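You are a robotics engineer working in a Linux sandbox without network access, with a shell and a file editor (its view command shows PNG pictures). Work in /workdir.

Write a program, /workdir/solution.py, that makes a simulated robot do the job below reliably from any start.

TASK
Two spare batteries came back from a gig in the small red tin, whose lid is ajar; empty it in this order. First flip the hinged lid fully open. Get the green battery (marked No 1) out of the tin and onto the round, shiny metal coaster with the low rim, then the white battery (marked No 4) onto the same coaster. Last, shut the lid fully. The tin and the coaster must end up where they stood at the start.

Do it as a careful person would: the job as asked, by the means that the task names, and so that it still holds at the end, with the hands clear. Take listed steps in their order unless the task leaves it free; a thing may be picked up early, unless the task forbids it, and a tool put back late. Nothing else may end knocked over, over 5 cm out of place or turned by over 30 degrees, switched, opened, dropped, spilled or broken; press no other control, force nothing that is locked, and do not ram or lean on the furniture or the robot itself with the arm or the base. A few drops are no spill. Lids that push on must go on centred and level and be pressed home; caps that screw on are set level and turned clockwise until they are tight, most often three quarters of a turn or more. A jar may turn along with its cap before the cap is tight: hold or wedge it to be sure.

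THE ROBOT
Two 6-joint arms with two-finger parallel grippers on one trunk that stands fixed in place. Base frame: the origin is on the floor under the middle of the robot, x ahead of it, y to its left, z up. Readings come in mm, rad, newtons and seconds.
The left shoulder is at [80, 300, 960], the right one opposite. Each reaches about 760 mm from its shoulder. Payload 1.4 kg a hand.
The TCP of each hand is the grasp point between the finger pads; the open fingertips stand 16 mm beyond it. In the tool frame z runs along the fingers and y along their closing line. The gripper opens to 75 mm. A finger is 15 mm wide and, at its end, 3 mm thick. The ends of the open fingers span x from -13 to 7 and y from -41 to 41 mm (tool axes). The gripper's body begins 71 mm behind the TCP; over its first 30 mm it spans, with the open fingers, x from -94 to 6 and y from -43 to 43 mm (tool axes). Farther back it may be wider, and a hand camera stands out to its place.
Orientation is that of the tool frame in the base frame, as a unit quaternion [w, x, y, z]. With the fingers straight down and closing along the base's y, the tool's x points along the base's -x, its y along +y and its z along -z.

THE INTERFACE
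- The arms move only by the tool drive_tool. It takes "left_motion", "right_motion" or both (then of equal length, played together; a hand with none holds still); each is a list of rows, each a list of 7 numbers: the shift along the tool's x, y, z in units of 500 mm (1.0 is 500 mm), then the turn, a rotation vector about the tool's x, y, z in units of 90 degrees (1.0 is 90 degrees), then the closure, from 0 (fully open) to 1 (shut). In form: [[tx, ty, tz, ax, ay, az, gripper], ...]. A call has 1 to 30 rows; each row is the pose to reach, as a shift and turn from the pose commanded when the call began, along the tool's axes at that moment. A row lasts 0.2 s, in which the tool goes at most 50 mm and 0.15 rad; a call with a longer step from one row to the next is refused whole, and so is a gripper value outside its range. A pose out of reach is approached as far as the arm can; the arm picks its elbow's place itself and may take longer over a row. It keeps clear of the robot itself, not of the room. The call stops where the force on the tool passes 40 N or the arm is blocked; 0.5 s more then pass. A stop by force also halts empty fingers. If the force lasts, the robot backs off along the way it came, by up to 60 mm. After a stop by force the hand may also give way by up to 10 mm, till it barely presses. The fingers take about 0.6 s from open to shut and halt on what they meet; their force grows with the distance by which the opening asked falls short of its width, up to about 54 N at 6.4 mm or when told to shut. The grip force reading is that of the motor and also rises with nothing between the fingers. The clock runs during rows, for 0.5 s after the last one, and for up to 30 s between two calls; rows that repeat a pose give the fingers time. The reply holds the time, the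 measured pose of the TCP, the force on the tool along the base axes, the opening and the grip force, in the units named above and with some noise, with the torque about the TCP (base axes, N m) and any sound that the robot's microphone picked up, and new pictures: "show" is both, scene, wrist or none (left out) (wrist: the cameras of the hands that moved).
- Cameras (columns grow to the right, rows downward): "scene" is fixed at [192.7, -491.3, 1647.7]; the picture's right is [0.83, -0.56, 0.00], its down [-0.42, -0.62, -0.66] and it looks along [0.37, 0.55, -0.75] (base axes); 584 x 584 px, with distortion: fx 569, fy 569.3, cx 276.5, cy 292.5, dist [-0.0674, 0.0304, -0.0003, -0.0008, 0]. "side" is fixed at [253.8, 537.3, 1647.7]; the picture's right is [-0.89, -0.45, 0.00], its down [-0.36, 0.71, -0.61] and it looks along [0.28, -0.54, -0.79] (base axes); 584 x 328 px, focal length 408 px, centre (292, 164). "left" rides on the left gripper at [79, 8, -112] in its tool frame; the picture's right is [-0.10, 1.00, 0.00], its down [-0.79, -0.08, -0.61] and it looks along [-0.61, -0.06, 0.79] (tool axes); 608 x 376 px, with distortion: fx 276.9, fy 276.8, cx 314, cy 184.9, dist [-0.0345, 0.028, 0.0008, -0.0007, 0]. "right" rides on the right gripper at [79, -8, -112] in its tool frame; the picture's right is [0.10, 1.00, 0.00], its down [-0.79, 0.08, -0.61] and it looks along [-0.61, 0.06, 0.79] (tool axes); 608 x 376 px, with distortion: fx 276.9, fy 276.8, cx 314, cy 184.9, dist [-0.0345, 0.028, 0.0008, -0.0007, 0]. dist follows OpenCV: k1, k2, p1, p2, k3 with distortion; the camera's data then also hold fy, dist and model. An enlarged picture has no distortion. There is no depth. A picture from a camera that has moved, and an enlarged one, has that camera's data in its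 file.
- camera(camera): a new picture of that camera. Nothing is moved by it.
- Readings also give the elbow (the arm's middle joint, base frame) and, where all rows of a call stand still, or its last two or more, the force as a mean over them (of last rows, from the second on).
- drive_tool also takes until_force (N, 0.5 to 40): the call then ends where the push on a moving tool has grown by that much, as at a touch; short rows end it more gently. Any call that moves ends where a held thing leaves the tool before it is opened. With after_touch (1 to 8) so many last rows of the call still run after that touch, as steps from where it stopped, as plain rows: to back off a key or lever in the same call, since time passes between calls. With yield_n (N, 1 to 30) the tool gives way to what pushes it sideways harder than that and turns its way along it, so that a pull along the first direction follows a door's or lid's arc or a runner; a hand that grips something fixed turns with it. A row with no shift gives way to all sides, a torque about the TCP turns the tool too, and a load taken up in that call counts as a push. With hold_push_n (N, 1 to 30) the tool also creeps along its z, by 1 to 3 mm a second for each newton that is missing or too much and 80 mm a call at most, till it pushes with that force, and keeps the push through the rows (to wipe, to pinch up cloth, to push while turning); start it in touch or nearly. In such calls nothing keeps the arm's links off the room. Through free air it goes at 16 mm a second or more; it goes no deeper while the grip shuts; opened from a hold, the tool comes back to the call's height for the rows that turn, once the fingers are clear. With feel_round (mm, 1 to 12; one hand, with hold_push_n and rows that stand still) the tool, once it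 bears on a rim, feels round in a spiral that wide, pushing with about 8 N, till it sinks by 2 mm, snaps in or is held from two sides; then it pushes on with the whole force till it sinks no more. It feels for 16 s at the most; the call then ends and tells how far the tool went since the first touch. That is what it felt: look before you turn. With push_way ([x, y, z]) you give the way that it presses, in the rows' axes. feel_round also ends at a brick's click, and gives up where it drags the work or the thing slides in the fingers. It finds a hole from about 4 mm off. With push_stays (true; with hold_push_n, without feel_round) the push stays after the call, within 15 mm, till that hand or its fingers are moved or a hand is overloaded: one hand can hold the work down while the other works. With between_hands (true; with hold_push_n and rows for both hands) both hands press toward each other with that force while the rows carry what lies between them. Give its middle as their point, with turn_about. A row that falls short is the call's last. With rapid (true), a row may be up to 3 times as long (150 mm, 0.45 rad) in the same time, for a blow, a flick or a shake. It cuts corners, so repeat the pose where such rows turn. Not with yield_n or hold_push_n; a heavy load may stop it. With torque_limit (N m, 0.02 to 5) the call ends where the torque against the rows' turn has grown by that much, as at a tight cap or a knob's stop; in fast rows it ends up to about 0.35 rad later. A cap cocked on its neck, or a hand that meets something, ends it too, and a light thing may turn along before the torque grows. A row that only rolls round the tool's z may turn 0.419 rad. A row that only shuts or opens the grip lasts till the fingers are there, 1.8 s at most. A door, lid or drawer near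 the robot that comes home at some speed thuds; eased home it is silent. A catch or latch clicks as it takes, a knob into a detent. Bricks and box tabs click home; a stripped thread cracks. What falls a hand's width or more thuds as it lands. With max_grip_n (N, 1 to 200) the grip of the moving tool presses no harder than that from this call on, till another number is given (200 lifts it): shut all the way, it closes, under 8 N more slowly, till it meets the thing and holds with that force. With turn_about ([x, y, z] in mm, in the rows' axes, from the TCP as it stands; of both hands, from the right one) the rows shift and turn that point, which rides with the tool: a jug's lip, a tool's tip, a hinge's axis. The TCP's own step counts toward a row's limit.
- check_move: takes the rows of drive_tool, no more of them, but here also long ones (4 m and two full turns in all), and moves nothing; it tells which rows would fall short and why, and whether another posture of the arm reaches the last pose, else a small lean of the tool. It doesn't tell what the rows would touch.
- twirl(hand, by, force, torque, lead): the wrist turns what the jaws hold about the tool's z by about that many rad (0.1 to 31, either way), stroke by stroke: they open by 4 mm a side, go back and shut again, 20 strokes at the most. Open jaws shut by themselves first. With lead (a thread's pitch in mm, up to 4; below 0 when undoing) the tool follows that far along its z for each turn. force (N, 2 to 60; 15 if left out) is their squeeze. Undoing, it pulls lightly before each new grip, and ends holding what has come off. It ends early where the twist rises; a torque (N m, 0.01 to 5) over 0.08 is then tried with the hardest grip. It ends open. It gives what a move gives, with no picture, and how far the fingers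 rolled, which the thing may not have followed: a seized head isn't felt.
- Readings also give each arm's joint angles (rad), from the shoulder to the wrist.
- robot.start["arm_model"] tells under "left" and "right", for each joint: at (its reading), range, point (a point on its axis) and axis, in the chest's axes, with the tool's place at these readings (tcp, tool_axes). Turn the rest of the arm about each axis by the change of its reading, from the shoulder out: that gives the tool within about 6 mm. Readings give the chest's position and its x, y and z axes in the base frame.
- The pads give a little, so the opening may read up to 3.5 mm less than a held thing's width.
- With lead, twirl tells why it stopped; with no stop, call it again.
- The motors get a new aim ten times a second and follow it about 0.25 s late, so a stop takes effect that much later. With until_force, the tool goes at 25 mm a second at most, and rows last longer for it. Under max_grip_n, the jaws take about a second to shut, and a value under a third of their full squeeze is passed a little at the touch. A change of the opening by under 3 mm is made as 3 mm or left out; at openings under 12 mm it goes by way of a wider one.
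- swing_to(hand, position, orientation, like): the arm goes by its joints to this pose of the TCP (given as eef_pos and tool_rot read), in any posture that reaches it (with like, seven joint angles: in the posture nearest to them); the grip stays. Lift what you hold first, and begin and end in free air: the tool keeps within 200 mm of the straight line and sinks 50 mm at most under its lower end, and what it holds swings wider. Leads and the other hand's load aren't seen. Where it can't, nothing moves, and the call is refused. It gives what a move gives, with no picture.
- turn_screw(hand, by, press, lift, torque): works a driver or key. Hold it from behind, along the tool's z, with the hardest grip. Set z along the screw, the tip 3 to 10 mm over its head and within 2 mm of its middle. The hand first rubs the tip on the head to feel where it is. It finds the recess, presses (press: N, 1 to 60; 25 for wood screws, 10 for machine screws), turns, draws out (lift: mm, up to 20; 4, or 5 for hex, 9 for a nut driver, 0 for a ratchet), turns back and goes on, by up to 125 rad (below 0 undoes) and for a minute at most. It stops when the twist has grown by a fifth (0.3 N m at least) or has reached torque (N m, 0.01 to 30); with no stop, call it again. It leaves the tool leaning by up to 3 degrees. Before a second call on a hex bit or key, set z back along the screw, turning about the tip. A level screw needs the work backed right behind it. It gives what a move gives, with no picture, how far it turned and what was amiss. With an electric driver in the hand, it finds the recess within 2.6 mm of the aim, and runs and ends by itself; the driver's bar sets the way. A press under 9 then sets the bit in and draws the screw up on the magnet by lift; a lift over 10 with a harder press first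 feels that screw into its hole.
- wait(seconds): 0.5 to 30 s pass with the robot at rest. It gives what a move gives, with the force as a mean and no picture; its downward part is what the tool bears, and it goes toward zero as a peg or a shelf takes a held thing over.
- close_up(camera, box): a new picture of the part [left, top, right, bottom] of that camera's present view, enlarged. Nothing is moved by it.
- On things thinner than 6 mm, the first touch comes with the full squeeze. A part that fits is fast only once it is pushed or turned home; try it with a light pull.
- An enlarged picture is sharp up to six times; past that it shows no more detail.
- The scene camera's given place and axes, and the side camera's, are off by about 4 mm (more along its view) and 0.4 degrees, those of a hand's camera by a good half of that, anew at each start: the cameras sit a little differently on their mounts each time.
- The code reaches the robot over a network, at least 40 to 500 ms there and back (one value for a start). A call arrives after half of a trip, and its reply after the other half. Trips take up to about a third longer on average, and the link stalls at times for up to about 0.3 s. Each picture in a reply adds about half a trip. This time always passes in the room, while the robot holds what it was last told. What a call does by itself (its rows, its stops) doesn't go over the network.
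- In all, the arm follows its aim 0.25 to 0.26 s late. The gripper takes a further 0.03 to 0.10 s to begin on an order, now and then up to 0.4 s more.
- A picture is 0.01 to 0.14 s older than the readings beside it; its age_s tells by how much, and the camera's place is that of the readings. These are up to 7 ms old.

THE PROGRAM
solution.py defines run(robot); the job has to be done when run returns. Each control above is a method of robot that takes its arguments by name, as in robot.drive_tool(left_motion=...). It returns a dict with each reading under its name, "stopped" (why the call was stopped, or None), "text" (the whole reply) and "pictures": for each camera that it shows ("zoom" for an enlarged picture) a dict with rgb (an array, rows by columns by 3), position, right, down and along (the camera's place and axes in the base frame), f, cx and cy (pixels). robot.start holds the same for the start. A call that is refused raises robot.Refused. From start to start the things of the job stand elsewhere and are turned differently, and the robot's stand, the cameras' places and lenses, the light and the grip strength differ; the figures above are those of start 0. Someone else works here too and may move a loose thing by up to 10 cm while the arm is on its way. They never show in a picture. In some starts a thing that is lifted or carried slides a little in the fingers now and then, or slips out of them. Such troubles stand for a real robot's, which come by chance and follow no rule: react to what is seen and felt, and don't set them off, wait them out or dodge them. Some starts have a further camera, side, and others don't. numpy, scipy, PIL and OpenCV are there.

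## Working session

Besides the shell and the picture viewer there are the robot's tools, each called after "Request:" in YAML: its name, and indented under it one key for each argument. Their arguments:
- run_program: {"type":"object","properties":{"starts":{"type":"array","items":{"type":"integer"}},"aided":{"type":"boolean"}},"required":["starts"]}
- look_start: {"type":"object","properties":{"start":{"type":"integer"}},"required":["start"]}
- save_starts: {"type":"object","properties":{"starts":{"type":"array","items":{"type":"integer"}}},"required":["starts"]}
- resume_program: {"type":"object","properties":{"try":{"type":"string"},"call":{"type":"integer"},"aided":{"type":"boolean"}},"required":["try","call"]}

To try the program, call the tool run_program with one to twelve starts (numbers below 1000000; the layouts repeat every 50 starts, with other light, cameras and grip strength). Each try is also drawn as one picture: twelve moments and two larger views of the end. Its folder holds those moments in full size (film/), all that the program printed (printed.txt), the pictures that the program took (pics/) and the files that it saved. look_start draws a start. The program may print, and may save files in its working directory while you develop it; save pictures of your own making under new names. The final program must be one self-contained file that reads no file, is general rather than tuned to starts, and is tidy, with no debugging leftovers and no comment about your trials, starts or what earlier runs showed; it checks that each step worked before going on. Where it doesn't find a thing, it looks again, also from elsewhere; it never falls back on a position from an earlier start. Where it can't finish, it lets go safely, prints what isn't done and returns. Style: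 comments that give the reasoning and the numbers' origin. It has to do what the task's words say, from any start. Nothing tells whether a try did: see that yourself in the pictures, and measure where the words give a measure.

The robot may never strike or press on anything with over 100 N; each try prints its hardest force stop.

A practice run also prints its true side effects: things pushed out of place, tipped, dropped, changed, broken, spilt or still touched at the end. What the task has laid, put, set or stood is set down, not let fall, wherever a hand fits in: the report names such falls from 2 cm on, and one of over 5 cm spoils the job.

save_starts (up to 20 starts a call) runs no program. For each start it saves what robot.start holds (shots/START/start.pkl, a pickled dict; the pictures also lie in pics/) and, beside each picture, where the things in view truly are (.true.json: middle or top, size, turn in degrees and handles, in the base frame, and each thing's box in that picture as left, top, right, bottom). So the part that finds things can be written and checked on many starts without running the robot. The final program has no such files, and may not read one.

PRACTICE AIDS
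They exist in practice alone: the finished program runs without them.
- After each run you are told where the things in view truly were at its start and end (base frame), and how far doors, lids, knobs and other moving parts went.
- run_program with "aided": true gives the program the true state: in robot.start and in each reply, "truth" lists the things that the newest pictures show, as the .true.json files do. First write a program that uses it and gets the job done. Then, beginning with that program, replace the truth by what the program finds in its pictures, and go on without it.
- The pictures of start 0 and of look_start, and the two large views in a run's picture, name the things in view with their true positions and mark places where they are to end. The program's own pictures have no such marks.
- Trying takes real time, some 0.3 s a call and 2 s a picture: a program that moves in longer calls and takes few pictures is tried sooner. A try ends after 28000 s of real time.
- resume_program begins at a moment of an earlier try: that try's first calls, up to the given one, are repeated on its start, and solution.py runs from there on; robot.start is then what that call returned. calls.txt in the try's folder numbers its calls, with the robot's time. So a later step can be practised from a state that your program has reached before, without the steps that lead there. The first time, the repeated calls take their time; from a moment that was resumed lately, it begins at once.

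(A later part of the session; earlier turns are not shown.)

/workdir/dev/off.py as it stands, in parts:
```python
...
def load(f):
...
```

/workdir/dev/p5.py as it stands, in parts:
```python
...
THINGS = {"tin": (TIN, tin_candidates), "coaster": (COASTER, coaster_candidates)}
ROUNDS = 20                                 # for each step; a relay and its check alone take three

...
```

Request:
run_program:
  starts: [203,256,309,362]

```text
start 203: the program ran to its end; ended at 785 s after 352 calls; force stops 0; side effects: none; picture: runs/041_start203/film.png
truly, at the start (base frame, mm): pick tin lid middle [621.0, 1.0, 971.0], turned to 29.6 degrees (shut 0.0, open 115.0); rechargeable battery middle [608.0, 10.0, 942.0], turned -90.0 degrees; metal coaster middle [745.0, -70.0, 937.0], turned 71.0 degrees; rechargeable battery middle [633.0, -10.0, 942.0], turned -90.0 degrees; keypad full stop key middle [620.0, 288.0, 946.0], slid to -0.0 (shut 0.0, open 2.0); keypad zero key middle [620.0, 316.0, 946.0], slid to -0.0 (shut 0.0, open 2.0); clear key middle [620.0, 269.0, 946.0], slid to -0.0 (shut 0.0, open 2.0); right arrow key middle [620.0, 349.0, 946.0], slid to -0.0 (shut 0.0, open 2.0); down arrow key middle [620.0, 368.0, 946.0], slid to -0.0 (shut 0.0, open 2.0); left arrow key middle [620.0, 386.0, 946.0], slid to -0.0 (shut 0.0, open 2.0); keypad two key middle [640.0, 306.0, 947.0], slid to -0.0 (shut 0.0, open 2.0); keypad three key middle [640.0, 288.0, 947.0], slid to -0.0 (shut 0.0, open 2.0); keypad one key middle [640.0, 325.0, 947.0], slid to -0.0 (shut 0.0, open 2.0); keypad enter key middle [640.0, 269.0, 947.0], slid to -0.0 (shut 0.0, open 2.0); right control key middle [620.0, 416.0, 946.0], slid to -0.0 (shut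 0.0, open 2.0); up arrow key middle [640.0, 368.0, 947.0], slid to -0.0 (shut 0.0, open 2.0)
truly, at the end (base frame, mm): pick tin lid middle [615.0, -11.0, 954.0], turned to -0.0 degrees (shut 0.0, open 115.0); rechargeable battery middle [760.0, -91.0, 948.0], turned -48.0 degrees; metal coaster middle [756.0, -66.0, 937.0], turned 71.0 degrees; rechargeable battery middle [732.0, -61.0, 948.0], turned -27.0 degrees; keypad full stop key middle [620.0, 288.0, 946.0], slid to -0.0 (shut 0.0, open 2.0); keypad zero key middle [620.0, 316.0, 946.0], slid to -0.0 (shut 0.0, open 2.0); clear key middle [620.0, 269.0, 946.0], slid to -0.0 (shut 0.0, open 2.0); right arrow key middle [620.0, 349.0, 946.0], slid to -0.0 (shut 0.0, open 2.0); down arrow key middle [620.0, 368.0, 946.0], slid to -0.0 (shut 0.0, open 2.0); left arrow key middle [620.0, 386.0, 946.0], slid to -0.0 (shut 0.0, open 2.0); keypad two key middle [641.0, 306.0, 947.0], slid to -0.0 (shut 0.0, open 2.0); keypad three key middle [641.0, 288.0, 947.0], slid to -0.0 (shut 0.0, open 2.0); keypad one key middle [641.0, 325.0, 947.0], slid to -0.0 (shut 0.0, open 2.0); keypad enter key middle [641.0, 269.0, 947.0], slid to -0.0 (shut 0.0, open 2.0); up arrow key middle [641.0, 368.0, 947.0], slid to -0.0 (shut 0.0, open 2.0); right control key middle [620.0, 416.0, 946.0], slid to -0.0 (shut 0.0, open 2.0)
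truly, parts that move: pick tin lid turns from 0 (shut) to 115 (open) degrees: 29.6 at the start, -0 to 115 on the way, -0 at the end; keypad full stop key slides from 0 (shut) to 2 (open) mm: -0 at the start, -0 to -0 on the way, -0 at the end; keypad zero key slides from 0 (shut) to 2 (open) mm: -0 at the start, -0 to -0 on the way, -0 at the end; clear key slides from 0 (shut) to 2 (open) mm: -0 at the start, -0 to -0 on the way, -0 at the end; right arrow key slides from 0 (shut) to 2 (open) mm: -0 at the start, -0 to -0 on the way, -0 at the end; down arrow key slides from 0 (shut) to 2 (open) mm: -0 at the start, -0 to -0 on the way, -0 at the end; left arrow key slides from 0 (shut) to 2 (open) mm: -0 at the start, -0 to -0 on the way, -0 at the end; keypad two key slides from 0 (shut) to 2 (open) mm: -0 at the start, -0 to -0 on the way, -0 at the end
Done: find the tin and the coaster
Done: open the lid
Done: lay the green battery on the coaster
Trying again: the right hand came down on something
Trying again: the coaster was not seen where it was expected
Trying again: the right hand came down on something
Trying again: the right hand came down on something
Trying again: the right hand came down on something
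Trying again: the right hand came down on something
Trying again: the right hand came down on something
Trying again: the right hand came down on something
Trying again: the right hand came down on something
Trying again: the right hand came down on something
Trying again: the right hand came down on something
Trying again: the right hand came down on something
Trying again: the coaster is not where it was
Trying again: the coaster is not where it was
Trying again: the right hand came down on something
Trying again: the right hand came down on something
Done: lay the white battery on the coaster
Done: shut the lid
Done: see that both batteries still lie on the coaster

start 256: the program ran to its end; ended at 123 s after 98 calls; force stops 0; side effects: none; picture: runs/041_start256/film.png
truly, at the start (base frame, mm): pick tin lid middle [521.0, 101.0, 971.0], turned to 29.5 degrees (shut 0.0, open 115.0); rechargeable battery middle [508.0, 110.0, 942.0], turned -90.0 degrees; metal coaster middle [559.0, -34.0, 937.0], turned -99.0 degrees; rechargeable battery middle [533.0, 89.0, 942.0], turned -90.0 degrees; desk up key middle [382.0, -546.0, 887.0], slid to -0.0 (shut 0.0, open 2.0); keypad zero key middle [520.0, 416.0, 946.0], slid to -0.0 (shut 0.0, open 2.0); right arrow key middle [520.0, 449.0, 946.0], slid to -0.0 (shut 0.0, open 2.0); down arrow key middle [520.0, 468.0, 946.0], slid to -0.0 (shut 0.0, open 2.0); keypad two key middle [540.0, 406.0, 947.0], slid to -0.0 (shut 0.0, open 2.0); keypad one key middle [540.0, 425.0, 947.0], slid to -0.0 (shut 0.0, open 2.0); left arrow key middle [520.0, 486.0, 946.0], slid to -0.0 (shut 0.0, open 2.0); up arrow key middle [540.0, 468.0, 947.0], slid to -0.0 (shut 0.0, open 2.0); keypad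 equals key middle [561.0, 369.0, 948.0], slid to -0.0 (shut 0.0, open 2.0); right control key middle [520.0, 516.0, 946.0], slid to -0.0 (shut 0.0, open 2.0); keypad six key middle [561.0, 388.0, 948.0], slid to -0.0 (shut 0.0, open 2.0); keypad five key middle [561.0, 406.0, 948.0], slid to -0.0 (shut 0.0, open 2.0)
truly, at the end (base frame, mm): pick tin lid middle [521.0, 101.0, 971.0], turned to 29.5 degrees (shut 0.0, open 115.0); rechargeable battery middle [508.0, 110.0, 942.0], turned -90.0 degrees; metal coaster middle [559.0, -34.0, 937.0], turned -99.0 degrees; rechargeable battery middle [533.0, 89.0, 942.0], turned -90.0 degrees; clear key middle [520.0, 369.0, 946.0], slid to -0.0 (shut 0.0, open 2.0); keypad full stop key middle [520.0, 388.0, 946.0], slid to -0.0 (shut 0.0, open 2.0); keypad zero key middle [520.0, 416.0, 946.0], slid to -0.0 (shut 0.0, open 2.0); right arrow key middle [520.0, 449.0, 946.0], slid to -0.0 (shut 0.0, open 2.0); down arrow key middle [520.0, 468.0, 946.0], slid to -0.0 (shut 0.0, open 2.0); keypad enter key middle [540.0, 369.0, 947.0], slid to -0.0 (shut 0.0, open 2.0); keypad three key middle [540.0, 388.0, 947.0], slid to -0.0 (shut 0.0, open 2.0); desk up key middle [382.0, -546.0, 887.0], slid to -0.0 (shut 0.0, open 2.0); keypad two key middle [540.0, 406.0, 947.0], slid to -0.0 (shut 0.0, open 2.0); keypad one key middle [540.0, 425.0, 947.0], slid to -0.0 (shut 0.0, open 2.0); left arrow key middle [520.0, 486.0, 946.0], slid to -0.0 (shut 0.0, open 2.0); up arrow key middle [540.0, 468.0, 947.0], slid to -0.0 (shut 0.0, open 2.0)
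truly, parts that move: pick tin lid turns from 0 (shut) to 115 (open) degrees: 29.5 at the start, 29.5 to 29.5 on the way, 29.5 at the end; desk up key slides from 0 (shut) to 2 (open) mm: -0 at the start, -0 to -0 on the way, -0 at the end; keypad zero key slides from 0 (shut) to 2 (open) mm: -0 at the start, -0 to -0 on the way, -0 at the end; right arrow key slides from 0 (shut) to 2 (open) mm: -0 at the start, -0 to -0 on the way, -0 at the end; down arrow key slides from 0 (shut) to 2 (open) mm: -0 at the start, -0 to -0 on the way, -0 at the end; keypad two key slides from 0 (shut) to 2 (open) mm: -0 at the start, -0 to -0 on the way, -0 at the end; keypad one key slides from 0 (shut) to 2 (open) mm: -0 at the start, -0 to -0 on the way, -0 at the end; left arrow key slides from 0 (shut) to 2 (open) mm: -0 at the start, -0 to -0 on the way, -0 at the end
Done: find the tin and the coaster
Trying again: the tin was not seen where it was expected
Trying again: the tin was not seen where it was expected
Trying again: the tin was not seen where it was expected
Trying again: the tin was not seen where it was expected
Trying again: the tin was not seen where it was expected
Trying again: the tin was not seen where it was expected
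Trying again: the tin was not seen where it was expected
Trying again: the tin was not seen where it was expected
Trying again: the tin was not seen where it was expected
Trying again: the tin was not seen where it was expected
Trying again: the tin was not seen where it was expected
Trying again: the tin was not seen where it was expected
Trying again: the tin was not seen where it was expected
Trying again: the tin was not seen where it was expected
Trying again: the tin was not seen where it was expected
Trying again: the tin was not seen where it was expected
Trying again: the tin was not seen where it was expected
Trying again: the tin was not seen where it was expected
Trying again: the tin was not seen where it was expected
Trying again: the tin was not seen where it was expected
Stopped, as it went wrong too often. Not done: open the lid; lay the green battery on the coaster; lay the white battery on the coaster; shut the lid; see that both batteries still lie on the coaster

start 309: the program ran to its end; ended at 244 s after 115 calls; force stops 0; side effects: none; picture: runs/041_start309/film.png
truly, at the start (base frame, mm): pick tin lid middle [571.0, 101.0, 971.0], turned to 29.6 degrees (shut 0.0, open 115.0); rechargeable battery middle [558.0, 110.0, 942.0], turned -90.0 degrees; metal coaster middle [580.0, -15.0, 937.0], turned -89.0 degrees; rechargeable battery middle [583.0, 90.0, 942.0], turned -90.0 degrees; clear key middle [570.0, 369.0, 946.0], slid to -0.0 (shut 0.0, open 2.0); keypad full stop key middle [570.0, 388.0, 946.0], slid to -0.0 (shut 0.0, open 2.0); keypad zero key middle [570.0, 416.0, 946.0], slid to -0.0 (shut 0.0, open 2.0); keypad enter key middle [590.0, 369.0, 947.0], slid to -0.0 (shut 0.0, open 2.0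); keypad three key middle [590.0, 388.0, 947.0], slid to -0.0 (shut 0.0, open 2.0); keypad two key middle [590.0, 406.0, 947.0], slid to -0.0 (shut 0.0, open 2.0); keypad equals key middle [611.0, 369.0, 948.0], slid to -0.0 (shut 0.0, open 2.0); keypad six key middle [611.0, 388.0, 948.0], slid to -0.0 (shut 0.0, open 2.0); mouse pad middle [635.0, -301.0, 934.0], turned -90.0 degrees; pick tin middle [570.0, 100.0, 943.0], turned -40.0 degrees; keypad plus key middle [632.0, 369.0, 950.0], slid to -0.0 (shut 0.0, open 2.0); right shift key middle [590.0, 526.0, 947.0], slid to -0.0 (shut 0.0, open 2.0)
truly, at the end (base frame, mm): pick tin lid middle [567.0, 97.0, 954.0], turned to -0.0 degrees (shut 0.0, open 115.0); rechargeable battery middle [575.0, -26.0, 948.0], turned -121.0 degrees; metal coaster middle [580.0, -16.0, 937.0], turned -90.0 degrees; rechargeable battery middle [591.0, -1.0, 948.0], turned -122.0 degrees; clear key middle [570.0, 369.0, 946.0], slid to -0.0 (shut 0.0, open 2.0); keypad full stop key middle [570.0, 388.0, 946.0], slid to -0.0 (shut 0.0, open 2.0); keypad zero key middle [570.0, 416.0, 946.0], slid to -0.0 (shut 0.0, open 2.0); keypad enter key middle [590.0, 369.0, 947.0], slid to -0.0 (shut 0.0, open 2.0); keypad three key middle [590.0, 388.0, 947.0], slid to -0.0 (shut 0.0, open 2.0); keypad two key middle [590.0, 406.0, 947.0], slid to -0.0 (shut 0.0, open 2.0); right arrow key middle [570.0, 449.0, 946.0], slid to -0.0 (shut 0.0, open 2.0); keypad equals key middle [611.0, 369.0, 948.0], slid to -0.0 (shut 0.0, open 2.0); down arrow key middle [570.0, 468.0, 946.0], slid to -0.0 (shut 0.0, open 2.0); keypad six key middle [611.0, 388.0, 948.0], slid to -0.0 (shut 0.0, open 2.0); left arrow key middle [570.0, 486.0, 946.0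], slid to -0.0 (shut 0.0, open 2.0); keypad plus key middle [632.0, 369.0, 950.0], slid to -0.0 (shut 0.0, open 2.0)
truly, parts that move: pick tin lid turns from 0 (shut) to 115 (open) degrees: 29.6 at the start, -0 to 115 on the way, -0 at the end; clear key slides from 0 (shut) to 2 (open) mm: -0 at the start, -0 to -0 on the way, -0 at the end; keypad full stop key slides from 0 (shut) to 2 (open) mm: -0 at the start, -0 to -0 on the way, -0 at the end; keypad zero key slides from 0 (shut) to 2 (open) mm: -0 at the start, -0 to -0 on the way, -0 at the end; keypad enter key slides from 0 (shut) to 2 (open) mm: -0 at the start, -0 to -0 on the way, -0 at the end; keypad three key slides from 0 (shut) to 2 (open) mm: -0 at the start, -0 to -0 on the way, -0 at the end; keypad two key slides from 0 (shut) to 2 (open) mm: -0 at the start, -0 to -0 on the way, -0 at the end; keypad equals key slides from 0 (shut) to 2 (open) mm: -0 at the start, -0 to -0 on the way, -0 at the end
Done: find the tin and the coaster
Done: open the lid
Done: lay the green battery on the coaster
Done: lay the white battery on the coaster
Done: shut the lid
Done: see that both batteries still lie on the coaster

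start 362: the program ran to its end; ended at 399 s after 195 calls; force stops 0; side effects: none; picture: runs/041_start362/film.png
truly, at the start (base frame, mm): pick tin lid middle [621.0, 101.0, 971.0], turned to 29.6 degrees (shut 0.0, open 115.0); rechargeable battery middle [608.0, 110.0, 942.0], turned -90.0 degrees; metal coaster middle [752.0, -3.0, 937.0], turned 90.0 degrees; rechargeable battery middle [633.0, 90.0, 942.0], turned -90.0 degrees; clear key middle [620.0, 369.0, 946.0], slid to -0.0 (shut 0.0, open 2.0); keypad full stop key middle [620.0, 388.0, 946.0], slid to -0.0 (shut 0.0, open 2.0); keypad zero key middle [620.0, 416.0, 946.0], slid to -0.0 (shut 0.0, open 2.0); keypad enter key middle [640.0, 369.0, 947.0], slid to -0.0 (shut 0.0, open 2.0); keypad three key middle [640.0, 388.0, 947.0], slid to -0.0 (shut 0.0, open 2.0); keypad two key middle [640.0, 406.0, 947.0], slid to -0.0 (shut 0.0, open 2.0); right arrow key middle [620.0, 449.0, 946.0], slid to -0.0 (shut 0.0, open 2.0); keypad equals key middle [661.0, 369.0, 948.0], slid to -0.0 (shut 0.0, open 2.0); keypad one key middle [640.0, 425.0, 947.0], slid to -0.0 (shut 0.0, open 2.0); keypad six key middle [661.0, 388.0, 948.0], slid to -0.0 (shut 0.0, open 2.0); down arrow key middle [620.0, 468.0, 946.0], slid to -0.0 (shut 0.0, open 2.0); keypad five key middle [661.0, 406.0, 948.0], slid to -0.0 (shut 0.0, open 2.0)
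truly, at the end (base frame, mm): pick tin lid middle [617.0, 97.0, 954.0], turned to -0.0 degrees (shut 0.0, open 115.0); rechargeable battery middle [748.0, -27.0, 948.0], turned -35.0 degrees; metal coaster middle [752.0, -3.0, 937.0], turned 90.0 degrees; rechargeable battery middle [736.0, 4.0, 948.0], turned -66.0 degrees; clear key middle [620.0, 369.0, 946.0], slid to -0.0 (shut 0.0, open 2.0); keypad full stop key middle [620.0, 388.0, 946.0], slid to -0.0 (shut 0.0, open 2.0); keypad enter key middle [640.0, 369.0, 947.0], slid to -0.0 (shut 0.0, open 2.0); keypad zero key middle [620.0, 416.0, 946.0], slid to -0.0 (shut 0.0, open 2.0); keypad three key middle [640.0, 388.0, 947.0], slid to -0.0 (shut 0.0, open 2.0); keypad two key middle [640.0, 406.0, 947.0], slid to -0.0 (shut 0.0, open 2.0); keypad equals key middle [661.0, 369.0, 948.0], slid to -0.0 (shut 0.0, open 2.0); right arrow key middle [620.0, 449.0, 946.0], slid to -0.0 (shut 0.0, open 2.0); keypad one key middle [640.0, 425.0, 947.0], slid to -0.0 (shut 0.0, open 2.0); keypad six key middle [661.0, 388.0, 948.0], slid to -0.0 (shut 0.0, open 2.0); down arrow key middle [620.0, 468.0, 946.0], slid to -0.0 (shut 0.0, open 2.0); keypad five key middle [661.0, 406.0, 948.0], slid to -0.0 (shut 0.0, open 2.0)
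truly, parts that move: pick tin lid turns from 0 (shut) to 115 (open) degrees: 29.6 at the start, -0 to 114.2 on the way, -0 at the end; clear key slides from 0 (shut) to 2 (open) mm: -0 at the start, -0 to -0 on the way, -0 at the end; keypad full stop key slides from 0 (shut) to 2 (open) mm: -0 at the start, -0 to -0 on the way, -0 at the end; keypad zero key slides from 0 (shut) to 2 (open) mm: -0 at the start, -0 to -0 on the way, -0 at the end; keypad enter key slides from 0 (shut) to 2 (open) mm: -0 at the start, -0 to -0 on the way, -0 at the end; keypad three key slides from 0 (shut) to 2 (open) mm: -0 at the start, -0 to -0 on the way, -0 at the end; keypad two key slides from 0 (shut) to 2 (open) mm: -0 at the start, -0 to -0 on the way, -0 at the end; right arrow key slides from 0 (shut) to 2 (open) mm: -0 at the start, -0 to -0 on the way, -0 at the end
Done: find the tin and the coaster
Done: open the lid
Done: lay the green battery on the coaster
Trying again: the coaster was not seen where it was expected
Done: lay the white battery on the coaster
Done: shut the lid
Done: see that both batteries still lie on the coaster
```

```bash
cd /workdir; ls runs/041_start256/pics | grep png | head -24 | tr '\n' ' '; head -30 runs/041_start256/calls.txt | cut -c1-130; cat dev/tile.py
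```

```text
000_left.png 000_right.png 000_scene.png 000_side.png 001_scene.png 002_zoom.png 003_zoom.png 004_zoom.png 005_scene.png 006_zoom.png 007_zoom.png 008_zoom.png 013_right.png 017_zoom.png 018_scene.png 019_zoom.png 021_zoom.png 022_scene.png 023_zoom.png 025_zoom.png 026_scene.png 027_zoom.png 029_zoom.png 030_scene.png 1 0.1 s camera
2 0.3 s close_up
3 0.6 s close_up
4 0.8 s close_up
5 1.1 s camera
6 1.4 s close_up
7 1.7 s close_up
8 1.9 s close_up
9 5.1 s drive_tool
10 7.5 s drive_tool
11 8.3 s swing_to
12 8.4 s camera
13 14.5 s drive_tool
14 15.7 s drive_tool
15 15.8 s close_up
16 16.1 s camera
17 16.3 s close_up
18 20.5 s drive_tool
19 20.6 s close_up
20 20.8 s camera
21 21.0 s close_up
22 24.6 s drive_tool
23 24.7 s close_up
24 24.9 s camera
25 25.1 s close_up
26 29.2 s drive_tool
27 29.3 s close_up
28 29.5 s camera
29 29.7 s close_up
30 36.7 s drive_tool
import sys,numpy as np,cv2
from PIL import Image
out=sys.argv[1];n=int(sys.argv[2]);fs=sys.argv[3:]
ims=[np.array(Image.open(f).convert('RGB')) for f in fs]
H=max(i.shape[0] for i in ims);W=max(i.shape[1] for i in ims)
rows=(len(ims)+n-1)//n
M=np.zeros((rows*H,n*W,3),np.uint8)
for k,i in enumerate(ims):
    i=i.copy();cv2.putText(i,fs[k].split('/')[-1][:-4],(5,18),0,0.55,(255,255,0),2)
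    M[k//n*H:k//n*H+i.shape[0],k%n*W:k%n*W+i.shape[1]]=i
Image.fromarray(M).save(out)
```

View /workdir/runs/041_start256/film.png

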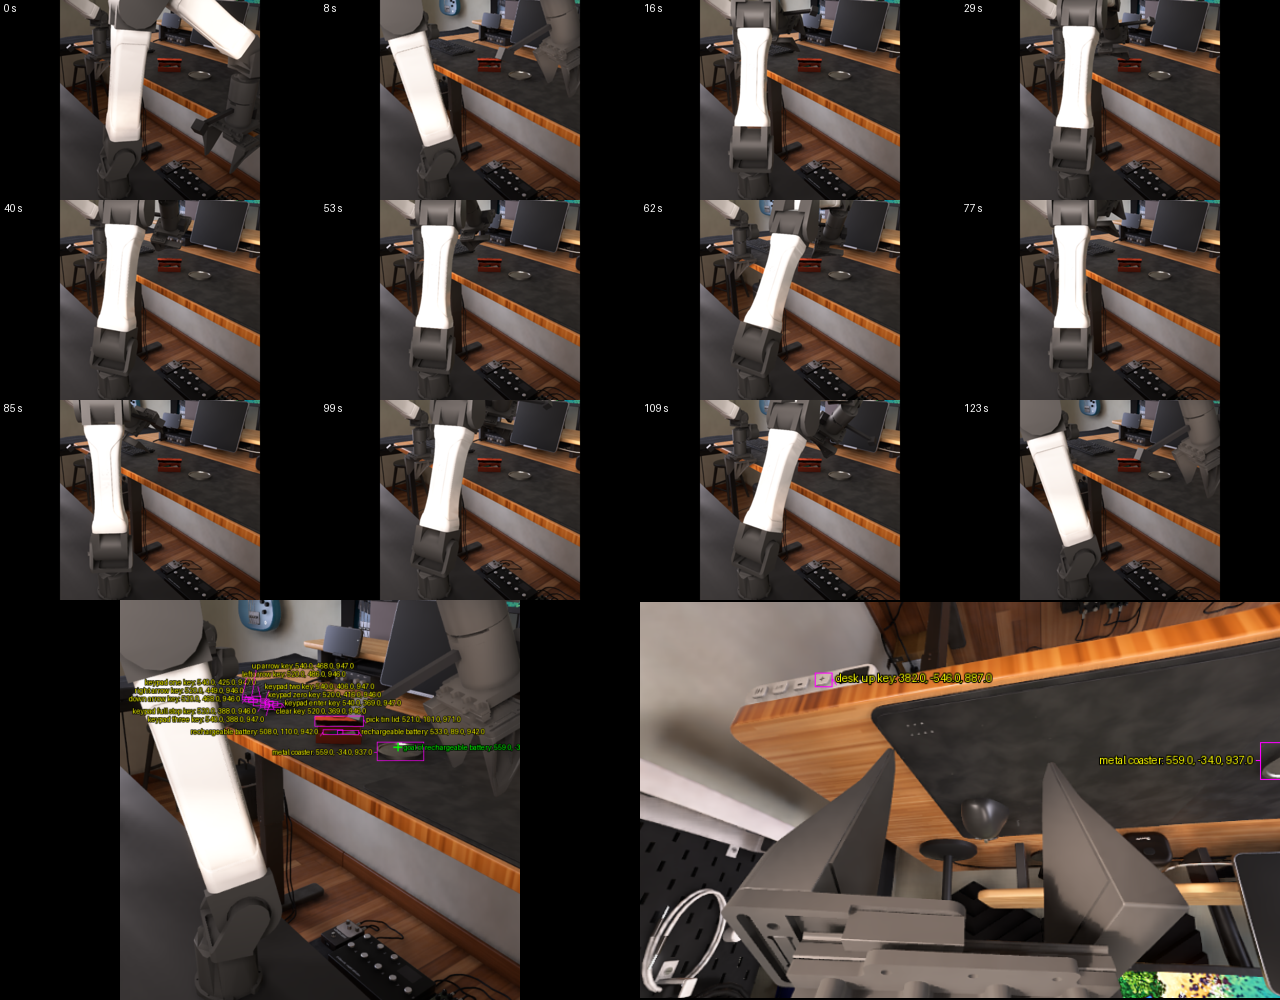

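```bash
cd /workdir/dev; P=../runs/041_start256/pics; python3 tile.py ../m.png 3 $P/002_zoom.png $P/003_zoom.png $P/004_zoom.png $P/017_zoom.png $P/019_zoom.png $P/021_zoom.png; python3 -c "
from PIL import Image
i=Image.open('../m.png');i.resize((i.width*2//3,i.height*2//3)).save('../m.png')"; sed 's/^ROUNDS = 20/ROUNDS = 3/' p5.py > /tmp/p5s.py; cat p1.py p2.py p3.py p4.py /tmp/p5s.py dbg.py > ../solution.py
```

```text
(no output)
```

View /workdir/m.png

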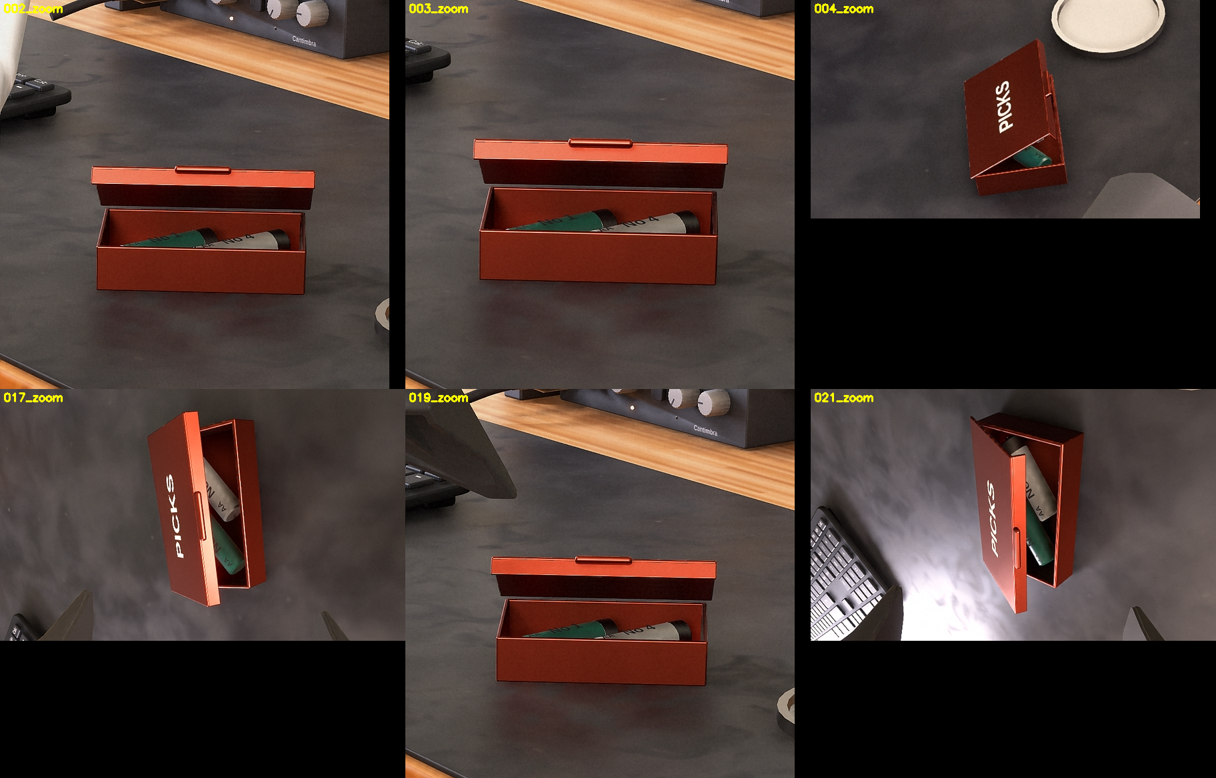

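Request:
run_program:
  starts: [256]
  aided: true

```text
start 256: the program ran to its end; ended at 34 s after 31 calls; force stops 0; side effects: none; picture: runs/042_start256/film.png
truly, at the start (base frame, mm): pick tin lid middle [521.0, 101.0, 971.0], turned to 29.5 degrees (shut 0.0, open 115.0); rechargeable battery middle [508.0, 110.0, 942.0], turned -90.0 degrees; metal coaster middle [559.0, -34.0, 937.0], turned -99.0 degrees; rechargeable battery middle [533.0, 89.0, 942.0], turned -90.0 degrees; desk up key middle [382.0, -546.0, 887.0], slid to -0.0 (shut 0.0, open 2.0); keypad zero key middle [520.0, 416.0, 946.0], slid to -0.0 (shut 0.0, open 2.0); right arrow key middle [520.0, 449.0, 946.0], slid to -0.0 (shut 0.0, open 2.0); down arrow key middle [520.0, 468.0, 946.0], slid to -0.0 (shut 0.0, open 2.0); keypad two key middle [540.0, 406.0, 947.0], slid to -0.0 (shut 0.0, open 2.0); keypad one key middle [540.0, 425.0, 947.0], slid to -0.0 (shut 0.0, open 2.0); left arrow key middle [520.0, 486.0, 946.0], slid to -0.0 (shut 0.0, open 2.0); up arrow key middle [540.0, 468.0, 947.0], slid to -0.0 (shut 0.0, open 2.0); keypad equals key middle [561.0, 369.0, 948.0], slid to -0.0 (shut 0.0, open 2.0); right control key middle [520.0, 516.0, 946.0], slid to -0.0 (shut 0.0, open 2.0); keypad six key middle [561.0, 388.0, 948.0], slid to -0.0 (shut 0.0, open 2.0); keypad five key middle [561.0, 406.0, 948.0], slid to -0.0 (shut 0.0, open 2.0)
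truly, at the end (base frame, mm): pick tin lid middle [521.0, 101.0, 971.0], turned to 29.5 degrees (shut 0.0, open 115.0); rechargeable battery middle [508.0, 110.0, 942.0], turned -90.0 degrees; metal coaster middle [559.0, -34.0, 937.0], turned -99.0 degrees; rechargeable battery middle [533.0, 89.0, 942.0], turned -90.0 degrees; clear key middle [520.0, 369.0, 946.0], slid to -0.0 (shut 0.0, open 2.0); keypad full stop key middle [520.0, 388.0, 946.0], slid to -0.0 (shut 0.0, open 2.0); keypad zero key middle [520.0, 416.0, 946.0], slid to -0.0 (shut 0.0, open 2.0); right arrow key middle [520.0, 449.0, 946.0], slid to -0.0 (shut 0.0, open 2.0); down arrow key middle [520.0, 468.0, 946.0], slid to -0.0 (shut 0.0, open 2.0); keypad enter key middle [540.0, 369.0, 947.0], slid to -0.0 (shut 0.0, open 2.0); keypad three key middle [540.0, 388.0, 947.0], slid to -0.0 (shut 0.0, open 2.0); desk up key middle [382.0, -546.0, 887.0], slid to -0.0 (shut 0.0, open 2.0); keypad two key middle [540.0, 406.0, 947.0], slid to -0.0 (shut 0.0, open 2.0); keypad one key middle [540.0, 425.0, 947.0], slid to -0.0 (shut 0.0, open 2.0); left arrow key middle [520.0, 486.0, 946.0], slid to -0.0 (shut 0.0, open 2.0); up arrow key middle [540.0, 468.0, 947.0], slid to -0.0 (shut 0.0, open 2.0)
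truly, parts that move: pick tin lid turns from 0 (shut) to 115 (open) degrees: 29.5 at the start, 29.5 to 29.5 on the way, 29.5 at the end; desk up key slides from 0 (shut) to 2 (open) mm: -0 at the start, -0 to -0 on the way, -0 at the end; keypad zero key slides from 0 (shut) to 2 (open) mm: -0 at the start, -0 to -0 on the way, -0 at the end; right arrow key slides from 0 (shut) to 2 (open) mm: -0 at the start, -0 to -0 on the way, -0 at the end; down arrow key slides from 0 (shut) to 2 (open) mm: -0 at the start, -0 to -0 on the way, -0 at the end; keypad two key slides from 0 (shut) to 2 (open) mm: -0 at the start, -0 to -0 on the way, -0 at the end; keypad one key slides from 0 (shut) to 2 (open) mm: -0 at the start, -0 to -0 on the way, -0 at the end; left arrow key slides from 0 (shut) to 2 (open) mm: -0 at the start, -0 to -0 on the way, -0 at the end
  [1] fit tin scene q 0.99 s 4.1 tin [526.   99.7] yaw -40.4 lid 29.3 co [0. 0.] desk 937.0 0.2s
  [2] fit tin scene q 0.77 s 8.9 tin [525.9  99.5] yaw -40.4 lid 29.9 co [0. 0.] desk 938.3 0.1s
  [3] fit tin side q 1.00 s 9.2 tin [525.2  97.7] yaw -40.3 lid 30.0 co [0. 0.] desk 935.0 0.1s
  [4] fit coaster scene q 0.89 s 0.6 tin [525.7  99.5] yaw -40.4 lid 29.4 co [562.9 -36.1] desk 935.7 0.1s
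  [5] fit coaster scene q 0.00 s 0.0 tin [526.   99.7] yaw -40.4 lid 29.3 co [558. 130.] desk 937.0 0.1s
  [6] fit coaster scene q 0.30 s 0.1 tin [526.   99.7] yaw -40.4 lid 29.3 co [ 508.5 -270.6] desk 936.7 0.1s
  [7] fit coaster side q 1.00 s 0.5 tin [526.   99.7] yaw -40.4 lid 29.3 co [559.8 -35.6] desk 935.7 0.2s
  [8] fit coaster scene q 0.91 s 0.9 tin [523.8 100.3] yaw -40.3 lid 29.4 co [561.3 -35.2] desk 934.3 0.1s
  [9] fit coaster side q 1.00 s 0.3 tin [523.8 100.2] yaw -40.3 lid 29.4 co [561.3 -35.3] desk 933.9 0.0s
Done: find the tin and the coaster
    right to [ 322.6 -375.6 1060. ] miss [ 0.6  1.1 -0.8] w 75.0 t 8.7 F [0.7, -0.5, 1.0]
    right to [ 441.2   53.3 1077.1] miss [1.8 0.3 2.3] w 75.0 t 16.9 F [-2.9, -4.6, -3.1]
  [10] fit tin right q 0.99 s 7.8 tin [522.4 100.2] yaw -40.3 lid 30.0 co [559.9 -35.3] desk 933.9 0.1s
  [11] fit tin scene q 1.00 s 0.8 tin [523.9 100.3] yaw -40.3 lid 29.3 co [561.2 -35.4] desk 934.5 0.2s
Trying again: the tin was not seen where it was expected
    right to [ 488.6    6.7 1073.5] miss [0.2 1.1 1. ] w 75.0 t 21.4 F [5.0, 2.6, 2.9]
  [12] fit tin right q 0.99 s 8.7 tin [522.8 100.2] yaw -40.3 lid 30.0 co [560.3 -35.4] desk 933.7 0.1s
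  [13] fit tin scene q 1.00 s 0.8 tin [524.1 100.4] yaw -40.3 lid 29.3 co [561.2 -35.4] desk 935.1 0.3s
Trying again: the tin was not seen where it was expected
    right to [ 449.1  -13.7 1132.7] miss [-1.8 -0.6 -0.7] w 75.0 t 25.7 F [3.9, 2.2, 2.9]
  [14] fit tin right q 0.90 s 9.4 tin [523.2 100.1] yaw -40.3 lid 30.0 co [560.4 -35.7] desk 934.2 0.1s
  [15] fit tin scene q 1.00 s 0.8 tin [524.2 100.4] yaw -40.3 lid 29.3 co [561.2 -35.5] desk 935.4 0.2s
Trying again: the tin was not seen where it was expected
Stopped, as it went wrong too often. Not done: open the lid; lay the green battery on the coaster; lay the white battery on the coaster; shut the lid; see that both batteries still lie on the coaster
    right to [ 322.6 -375.6 1060. ] miss [ 0.6  1.1 -0.5] w 75.0 t 33.9 F [2.4, -1.0, 2.2]
```

View /workdir/runs/041_start203/film.png

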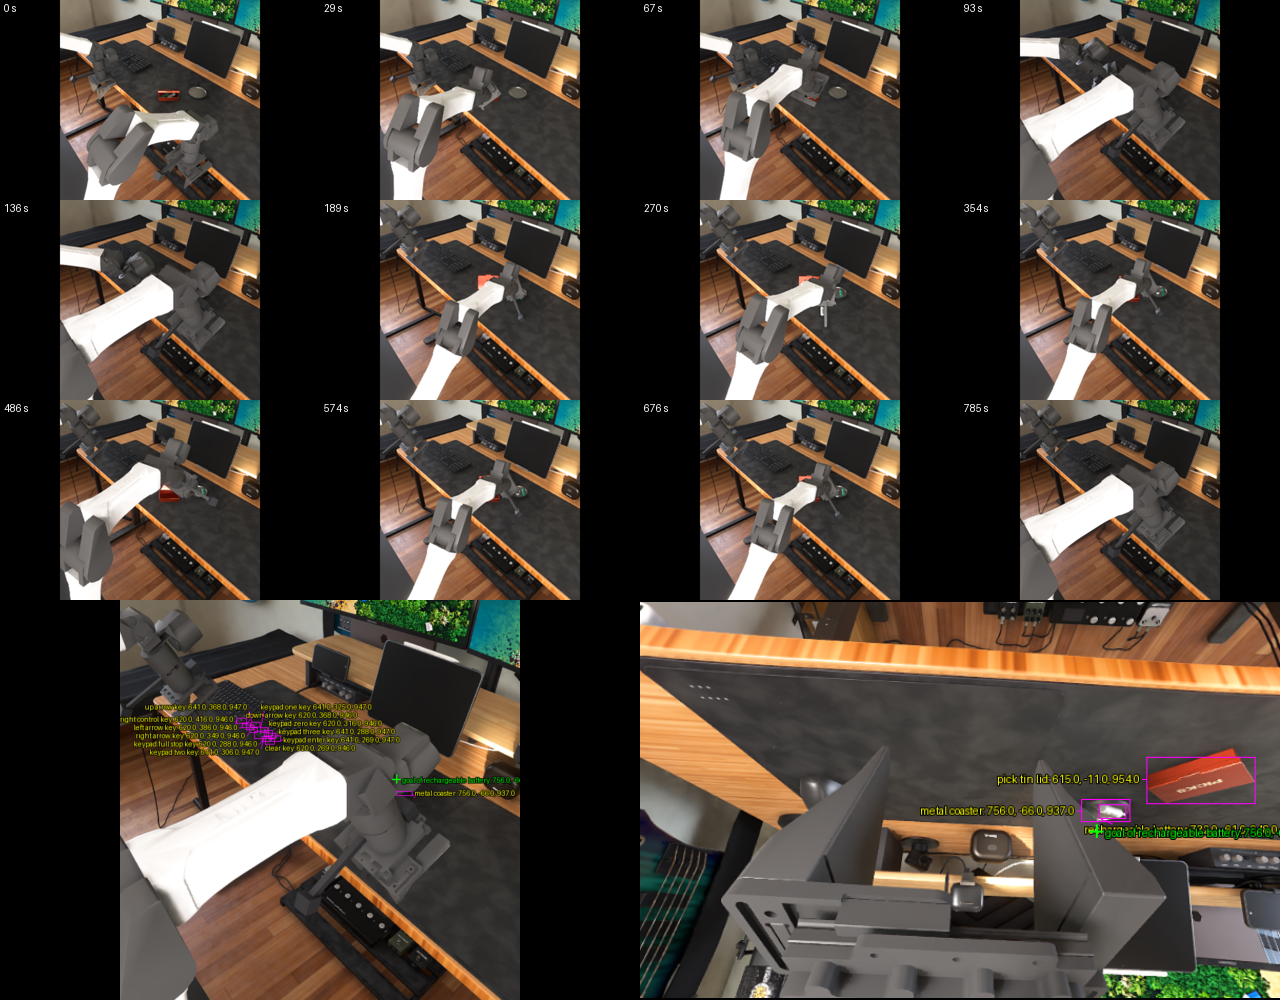

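```bash
cd /workdir; ls runs/041_start203/pics | grep png | tr '\n' ' ' | cut -c1-1500; python3 -c "
import json;print(json.load(open('runs/041_start203/pics/002_zoom.json')).keys())"; awk '{printf "%s:%s:%s ",$1,$2,substr($4,1,2)}' runs/041_start203/calls.txt | cut -c1-2600
```

```text
000_left.png 000_right.png 000_scene.png 000_side.png 001_scene.png 002_zoom.png 003_zoom.png 004_zoom.png 005_scene.png 006_zoom.png 007_zoom.png 008_zoom.png 013_right.png 017_zoom.png 023_zoom.png 027_zoom.png 034_zoom.png 036_zoom.png 039_zoom.png 041_zoom.png 045_zoom.png 048_zoom.png 055_left.png 059_zoom.png 061_zoom.png 064_zoom.png 068_zoom.png 071_zoom.png 089_zoom.png 091_zoom.png 092_zoom.png 099_zoom.png 101_zoom.png 102_zoom.png 103_zoom.png 114_zoom.png 116_zoom.png 135_zoom.png 137_zoom.png 140_zoom.png 142_zoom.png 144_zoom.png 148_zoom.png 162_zoom.png 164_zoom.png 165_zoom.png 166_zoom.png 168_zoom.png 171_zoom.png 172_zoom.png 173_zoom.png 181_zoom.png 185_zoom.png 195_zoom.png 196_scene.png 197_zoom.png 198_zoom.png 199_zoom.png 200_side.png 201_zoom.png 203_zoom.png 206_zoom.png 211_zoom.png 217_zoom.png 220_zoom.png 226_zoom.png 228_zoom.png 231_zoom.png 237_zoom.png 240_zoom.png 244_zoom.png 250_zoom.png 254_zoom.png 258_zoom.png 263_zoom.png 265_zoom.png 268_zoom.png 274_zoom.png 277_zoom.png 281_zoom.png 286_zoom.png 289_zoom.png 293_zoom.png 297_zoom.png 299_zoom.png 308_zoom.png 311_zoom.png 313_zoom.png 319_zoom.png 321_zoom.png 324_zoom.png 326_zoom.png 330_zoom.png 332_zoom.png 336_zoom.png 342_zoom.png 346_zoom.png 348_zoom.png 352_zoom.png 355_zoom.png 373_zoom.png 375_zoom.png 381_zoom.png 385_zoom.png 398_zoom.png 400_zoom.png 402_zoom.png 
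dict_keys(['position', 'right', 'down', 'along', 'f', 'cx', 'cy', 'age_s'])
1:0.2:ca 2:0.6:cl 3:1.1:cl 4:1.5:cl 5:1.9:ca 6:2.6:cl 7:3.1:cl 8:3.5:cl 9:6.3:dr 10:8.6:dr 11:9.6:sw 12:9.8:ca 13:16.0:dr 14:17.1:dr 15:17.4:cl 16:23.5:dr 17:29.3:dr 18:32.0:dr 19:32.3:cl 20:34.2:dr 21:35.8:dr 22:36.1:cl 23:40.2:dr 24:41.8:dr 25:47.0:dr 26:49.1:dr 27:49.4:cl 28:51.2:dr 29:51.4:cl 30:53.2:dr 31:53.5:cl 32:55.2:dr 33:55.5:cl 34:60.3:dr 35:64.9:dr 36:65.2:cl 37:67.3:dr 38:67.6:cl 39:74.2:dr 40:76.2:dr 41:78.6:dr 42:79.5:sw 43:79.8:ca 44:85.9:dr 45:87.1:dr 46:87.3:cl 47:89.9:dr 48:90.2:cl 49:92.7:dr 50:93.0:cl 51:95.4:dr 52:101.2:dr 53:101.5:cl 54:103.2:dr 55:104.8:dr 56:105.0:cl 57:108.0:dr 58:109.4:dr 59:112.5:dr 60:115.8:dr 61:117.5:dr 62:120.7:dr 63:121.6:dr 64:122.8:dr 65:124.5:dr 66:126.2:wa 67:129.3:dr 68:135.1:dr 69:136.1:dr 70:136.4:cl 71:136.8:cl 72:137.2:cl 73:144.3:dr 74:145.5:dr 75:151.2:dr 76:152.2:dr 77:152.4:cl 78:155.2:dr 79:155.4:cl 80:155.9:cl 81:156.3:cl 82:160.3:dr 83:166.1:dr 84:167.2:dr 85:170.0:dr 86:171.9:dr 87:175.1:dr 88:179.5:dr 89:179.8:cl 90:181.8:dr 91:182.0:cl 92:183.8:dr 93:186.6:dr 94:187.5:dr 95:189.4:dr 96:191.3:dr 97:193.0:wa 98:194.2:dr 99:198.9:dr 100:201.3:dr 101:203.1:dr 102:204.6:dr 103:209.2:dr 104:212.3:dr 105:215.1:dr 106:219.5:dr 107:219.8:cl 108:222.2:dr 109:222.4:cl 110:225.7:dr 111:225.9:cl 112:230.6:dr 113:230.9:cl 114:234.1:dr 115:234.3:cl 116:239.8:dr 117:245.3:dr 118:245.6:cl 119:248.8:dr 120:250.3:dr 121:253.7:dr 122:257.1:dr 123:260.4:dr 124:261.5:dr 125:263.1:dr 126:265.0:dr 127:266.8:wa 128:269.7:dr 129:274.9:dr 130:275.1:cl 131:278.2:dr 132:278.4:cl 133:278.9:cl 134:279.3:cl 135:283.8:dr 136:284.0:cl 137:287.1:dr 138:287.3:cl 139:287.8:cl 140:288.2:cl 141:292.8:dr 142:298.1:dr 143:301.2:dr 144:303.2:dr 145:306.5:dr 146:310.6:dr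 147:310.8:cl 148:312.6:dr 149:314.2:dr 150:315.9:dr 151:316.2:cl 152:318.1:dr 153:319.6:dr 154:321.2:dr 155:324.4:dr 156:327.9:dr 157:333.7:dr 158:335.1:dr 159:335.3:cl 160:335.8:ca 161:336.4:cl 162:336.9:cl 163:337.4:cl 164:337.8:ca 165:338.4:cl 166:341.6:dr 167:341.9:cl 168:348.3:dr 169:349.9:dr 170:350.1:cl 171:351.9:dr 172:353.7:dr 173:355.4:dr 174:355.7:cl 175:357.7:dr 176:359.5:dr 177:362.8:dr 178:366.2:dr 179:370.0:dr 180:370.2:cl 181:374.6:dr 182:374.8:cl 183:376.6:dr 184:378.4:dr 185:381.5:dr 186:384.7:dr 187:388.2:dr 188:388.5:cl 189:392.7:dr 190:393.0:cl 191:394.9:dr 192:395.2:cl 193:397.2:dr 194:399.0:dr 195:402.3:dr 196:405.7:dr 197:410.7:dr 198:410.9:cl 199:416.6:dr 200:416.9:cl 201:418.7:dr 202:420.3:dr 203:422.2:dr 204:422.6:cl 205:424.5:dr 206:427.9:dr 207:431.3:dr 208:437.0:dr 209:438.4:dr 210:438.7:cl 211:445.0:dr 212:446.3:dr 213:446.6:cl 21
```

```bash
cd /workdir/dev; P=../runs/041_start203/pics; python3 tile.py ../m.png 3 $(for n in 114 135 171 173 181 185 195 203 211 217 228 355; do echo $P/${n}_zoom.png; done); python3 -c "
from PIL import Image
i=Image.open('../m.png');i.resize((i.width*3//4,i.height*3//4)).save('../m.png')"
```

```text
(no output)
```

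View /workdir/m.png

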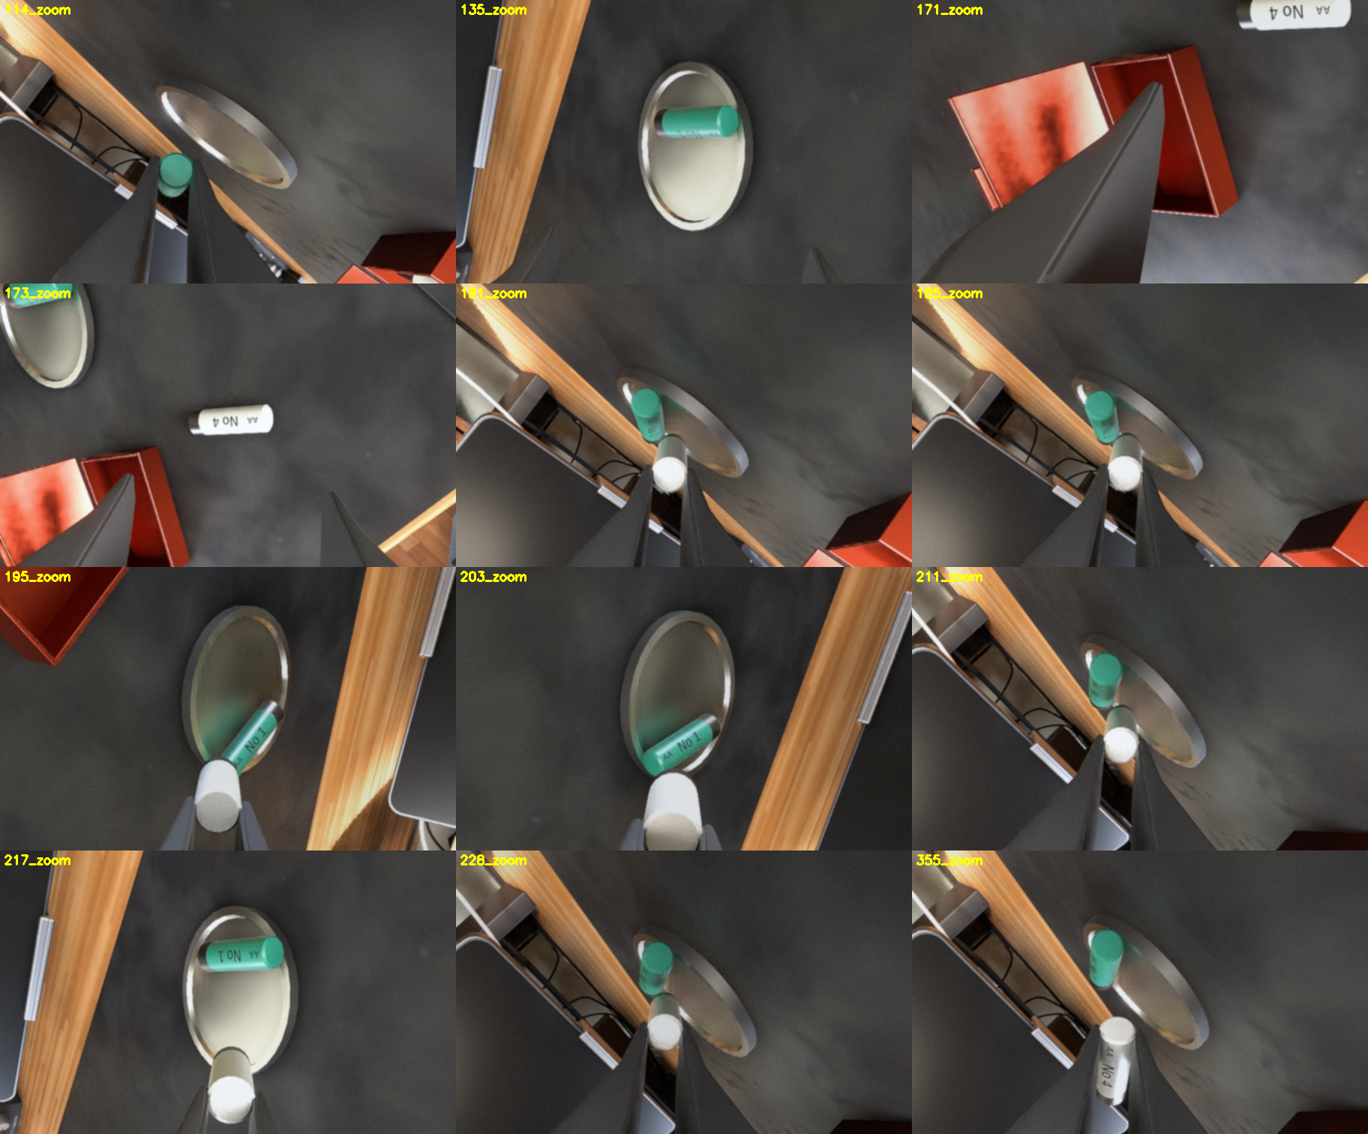

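```bash
cd /workdir/dev; cat > e12.py <<'E'
def run(robot):
    def tr(r):
        t=r['truth'];t=t['things'] if isinstance(t,dict) else t
        return [(k['centre'],k.get('turn')) for k in t if 'battery' in k['name'] or 'coaster' in k['name']]
    z=[0,0,0,0,0,0,1.0]
    r=robot.drive_tool(right_motion=[z]*2,show='wrist');print('start',r['right_eef_pos'],r['right_width'],r['right_finger_force'],tr(r))
    for g in (15,8,5,3,2,1):
        r=robot.drive_tool(right_motion=[z]*8,max_grip_n=g,show='wrist');print(g,r['right_eef_pos'],r['right_width'],r['right_finger_force'],tr(r))
    for k in range(3):
        r=robot.drive_tool(right_motion=[[0,0,-0.02,0,0,0,1]]*2+[z]*6,show='wrist');print('shake',r['right_eef_pos'],r['right_width'],r['right_finger_force'],tr(r))
E
cp e12.py ../solution.py
```

```text
(no output)
```

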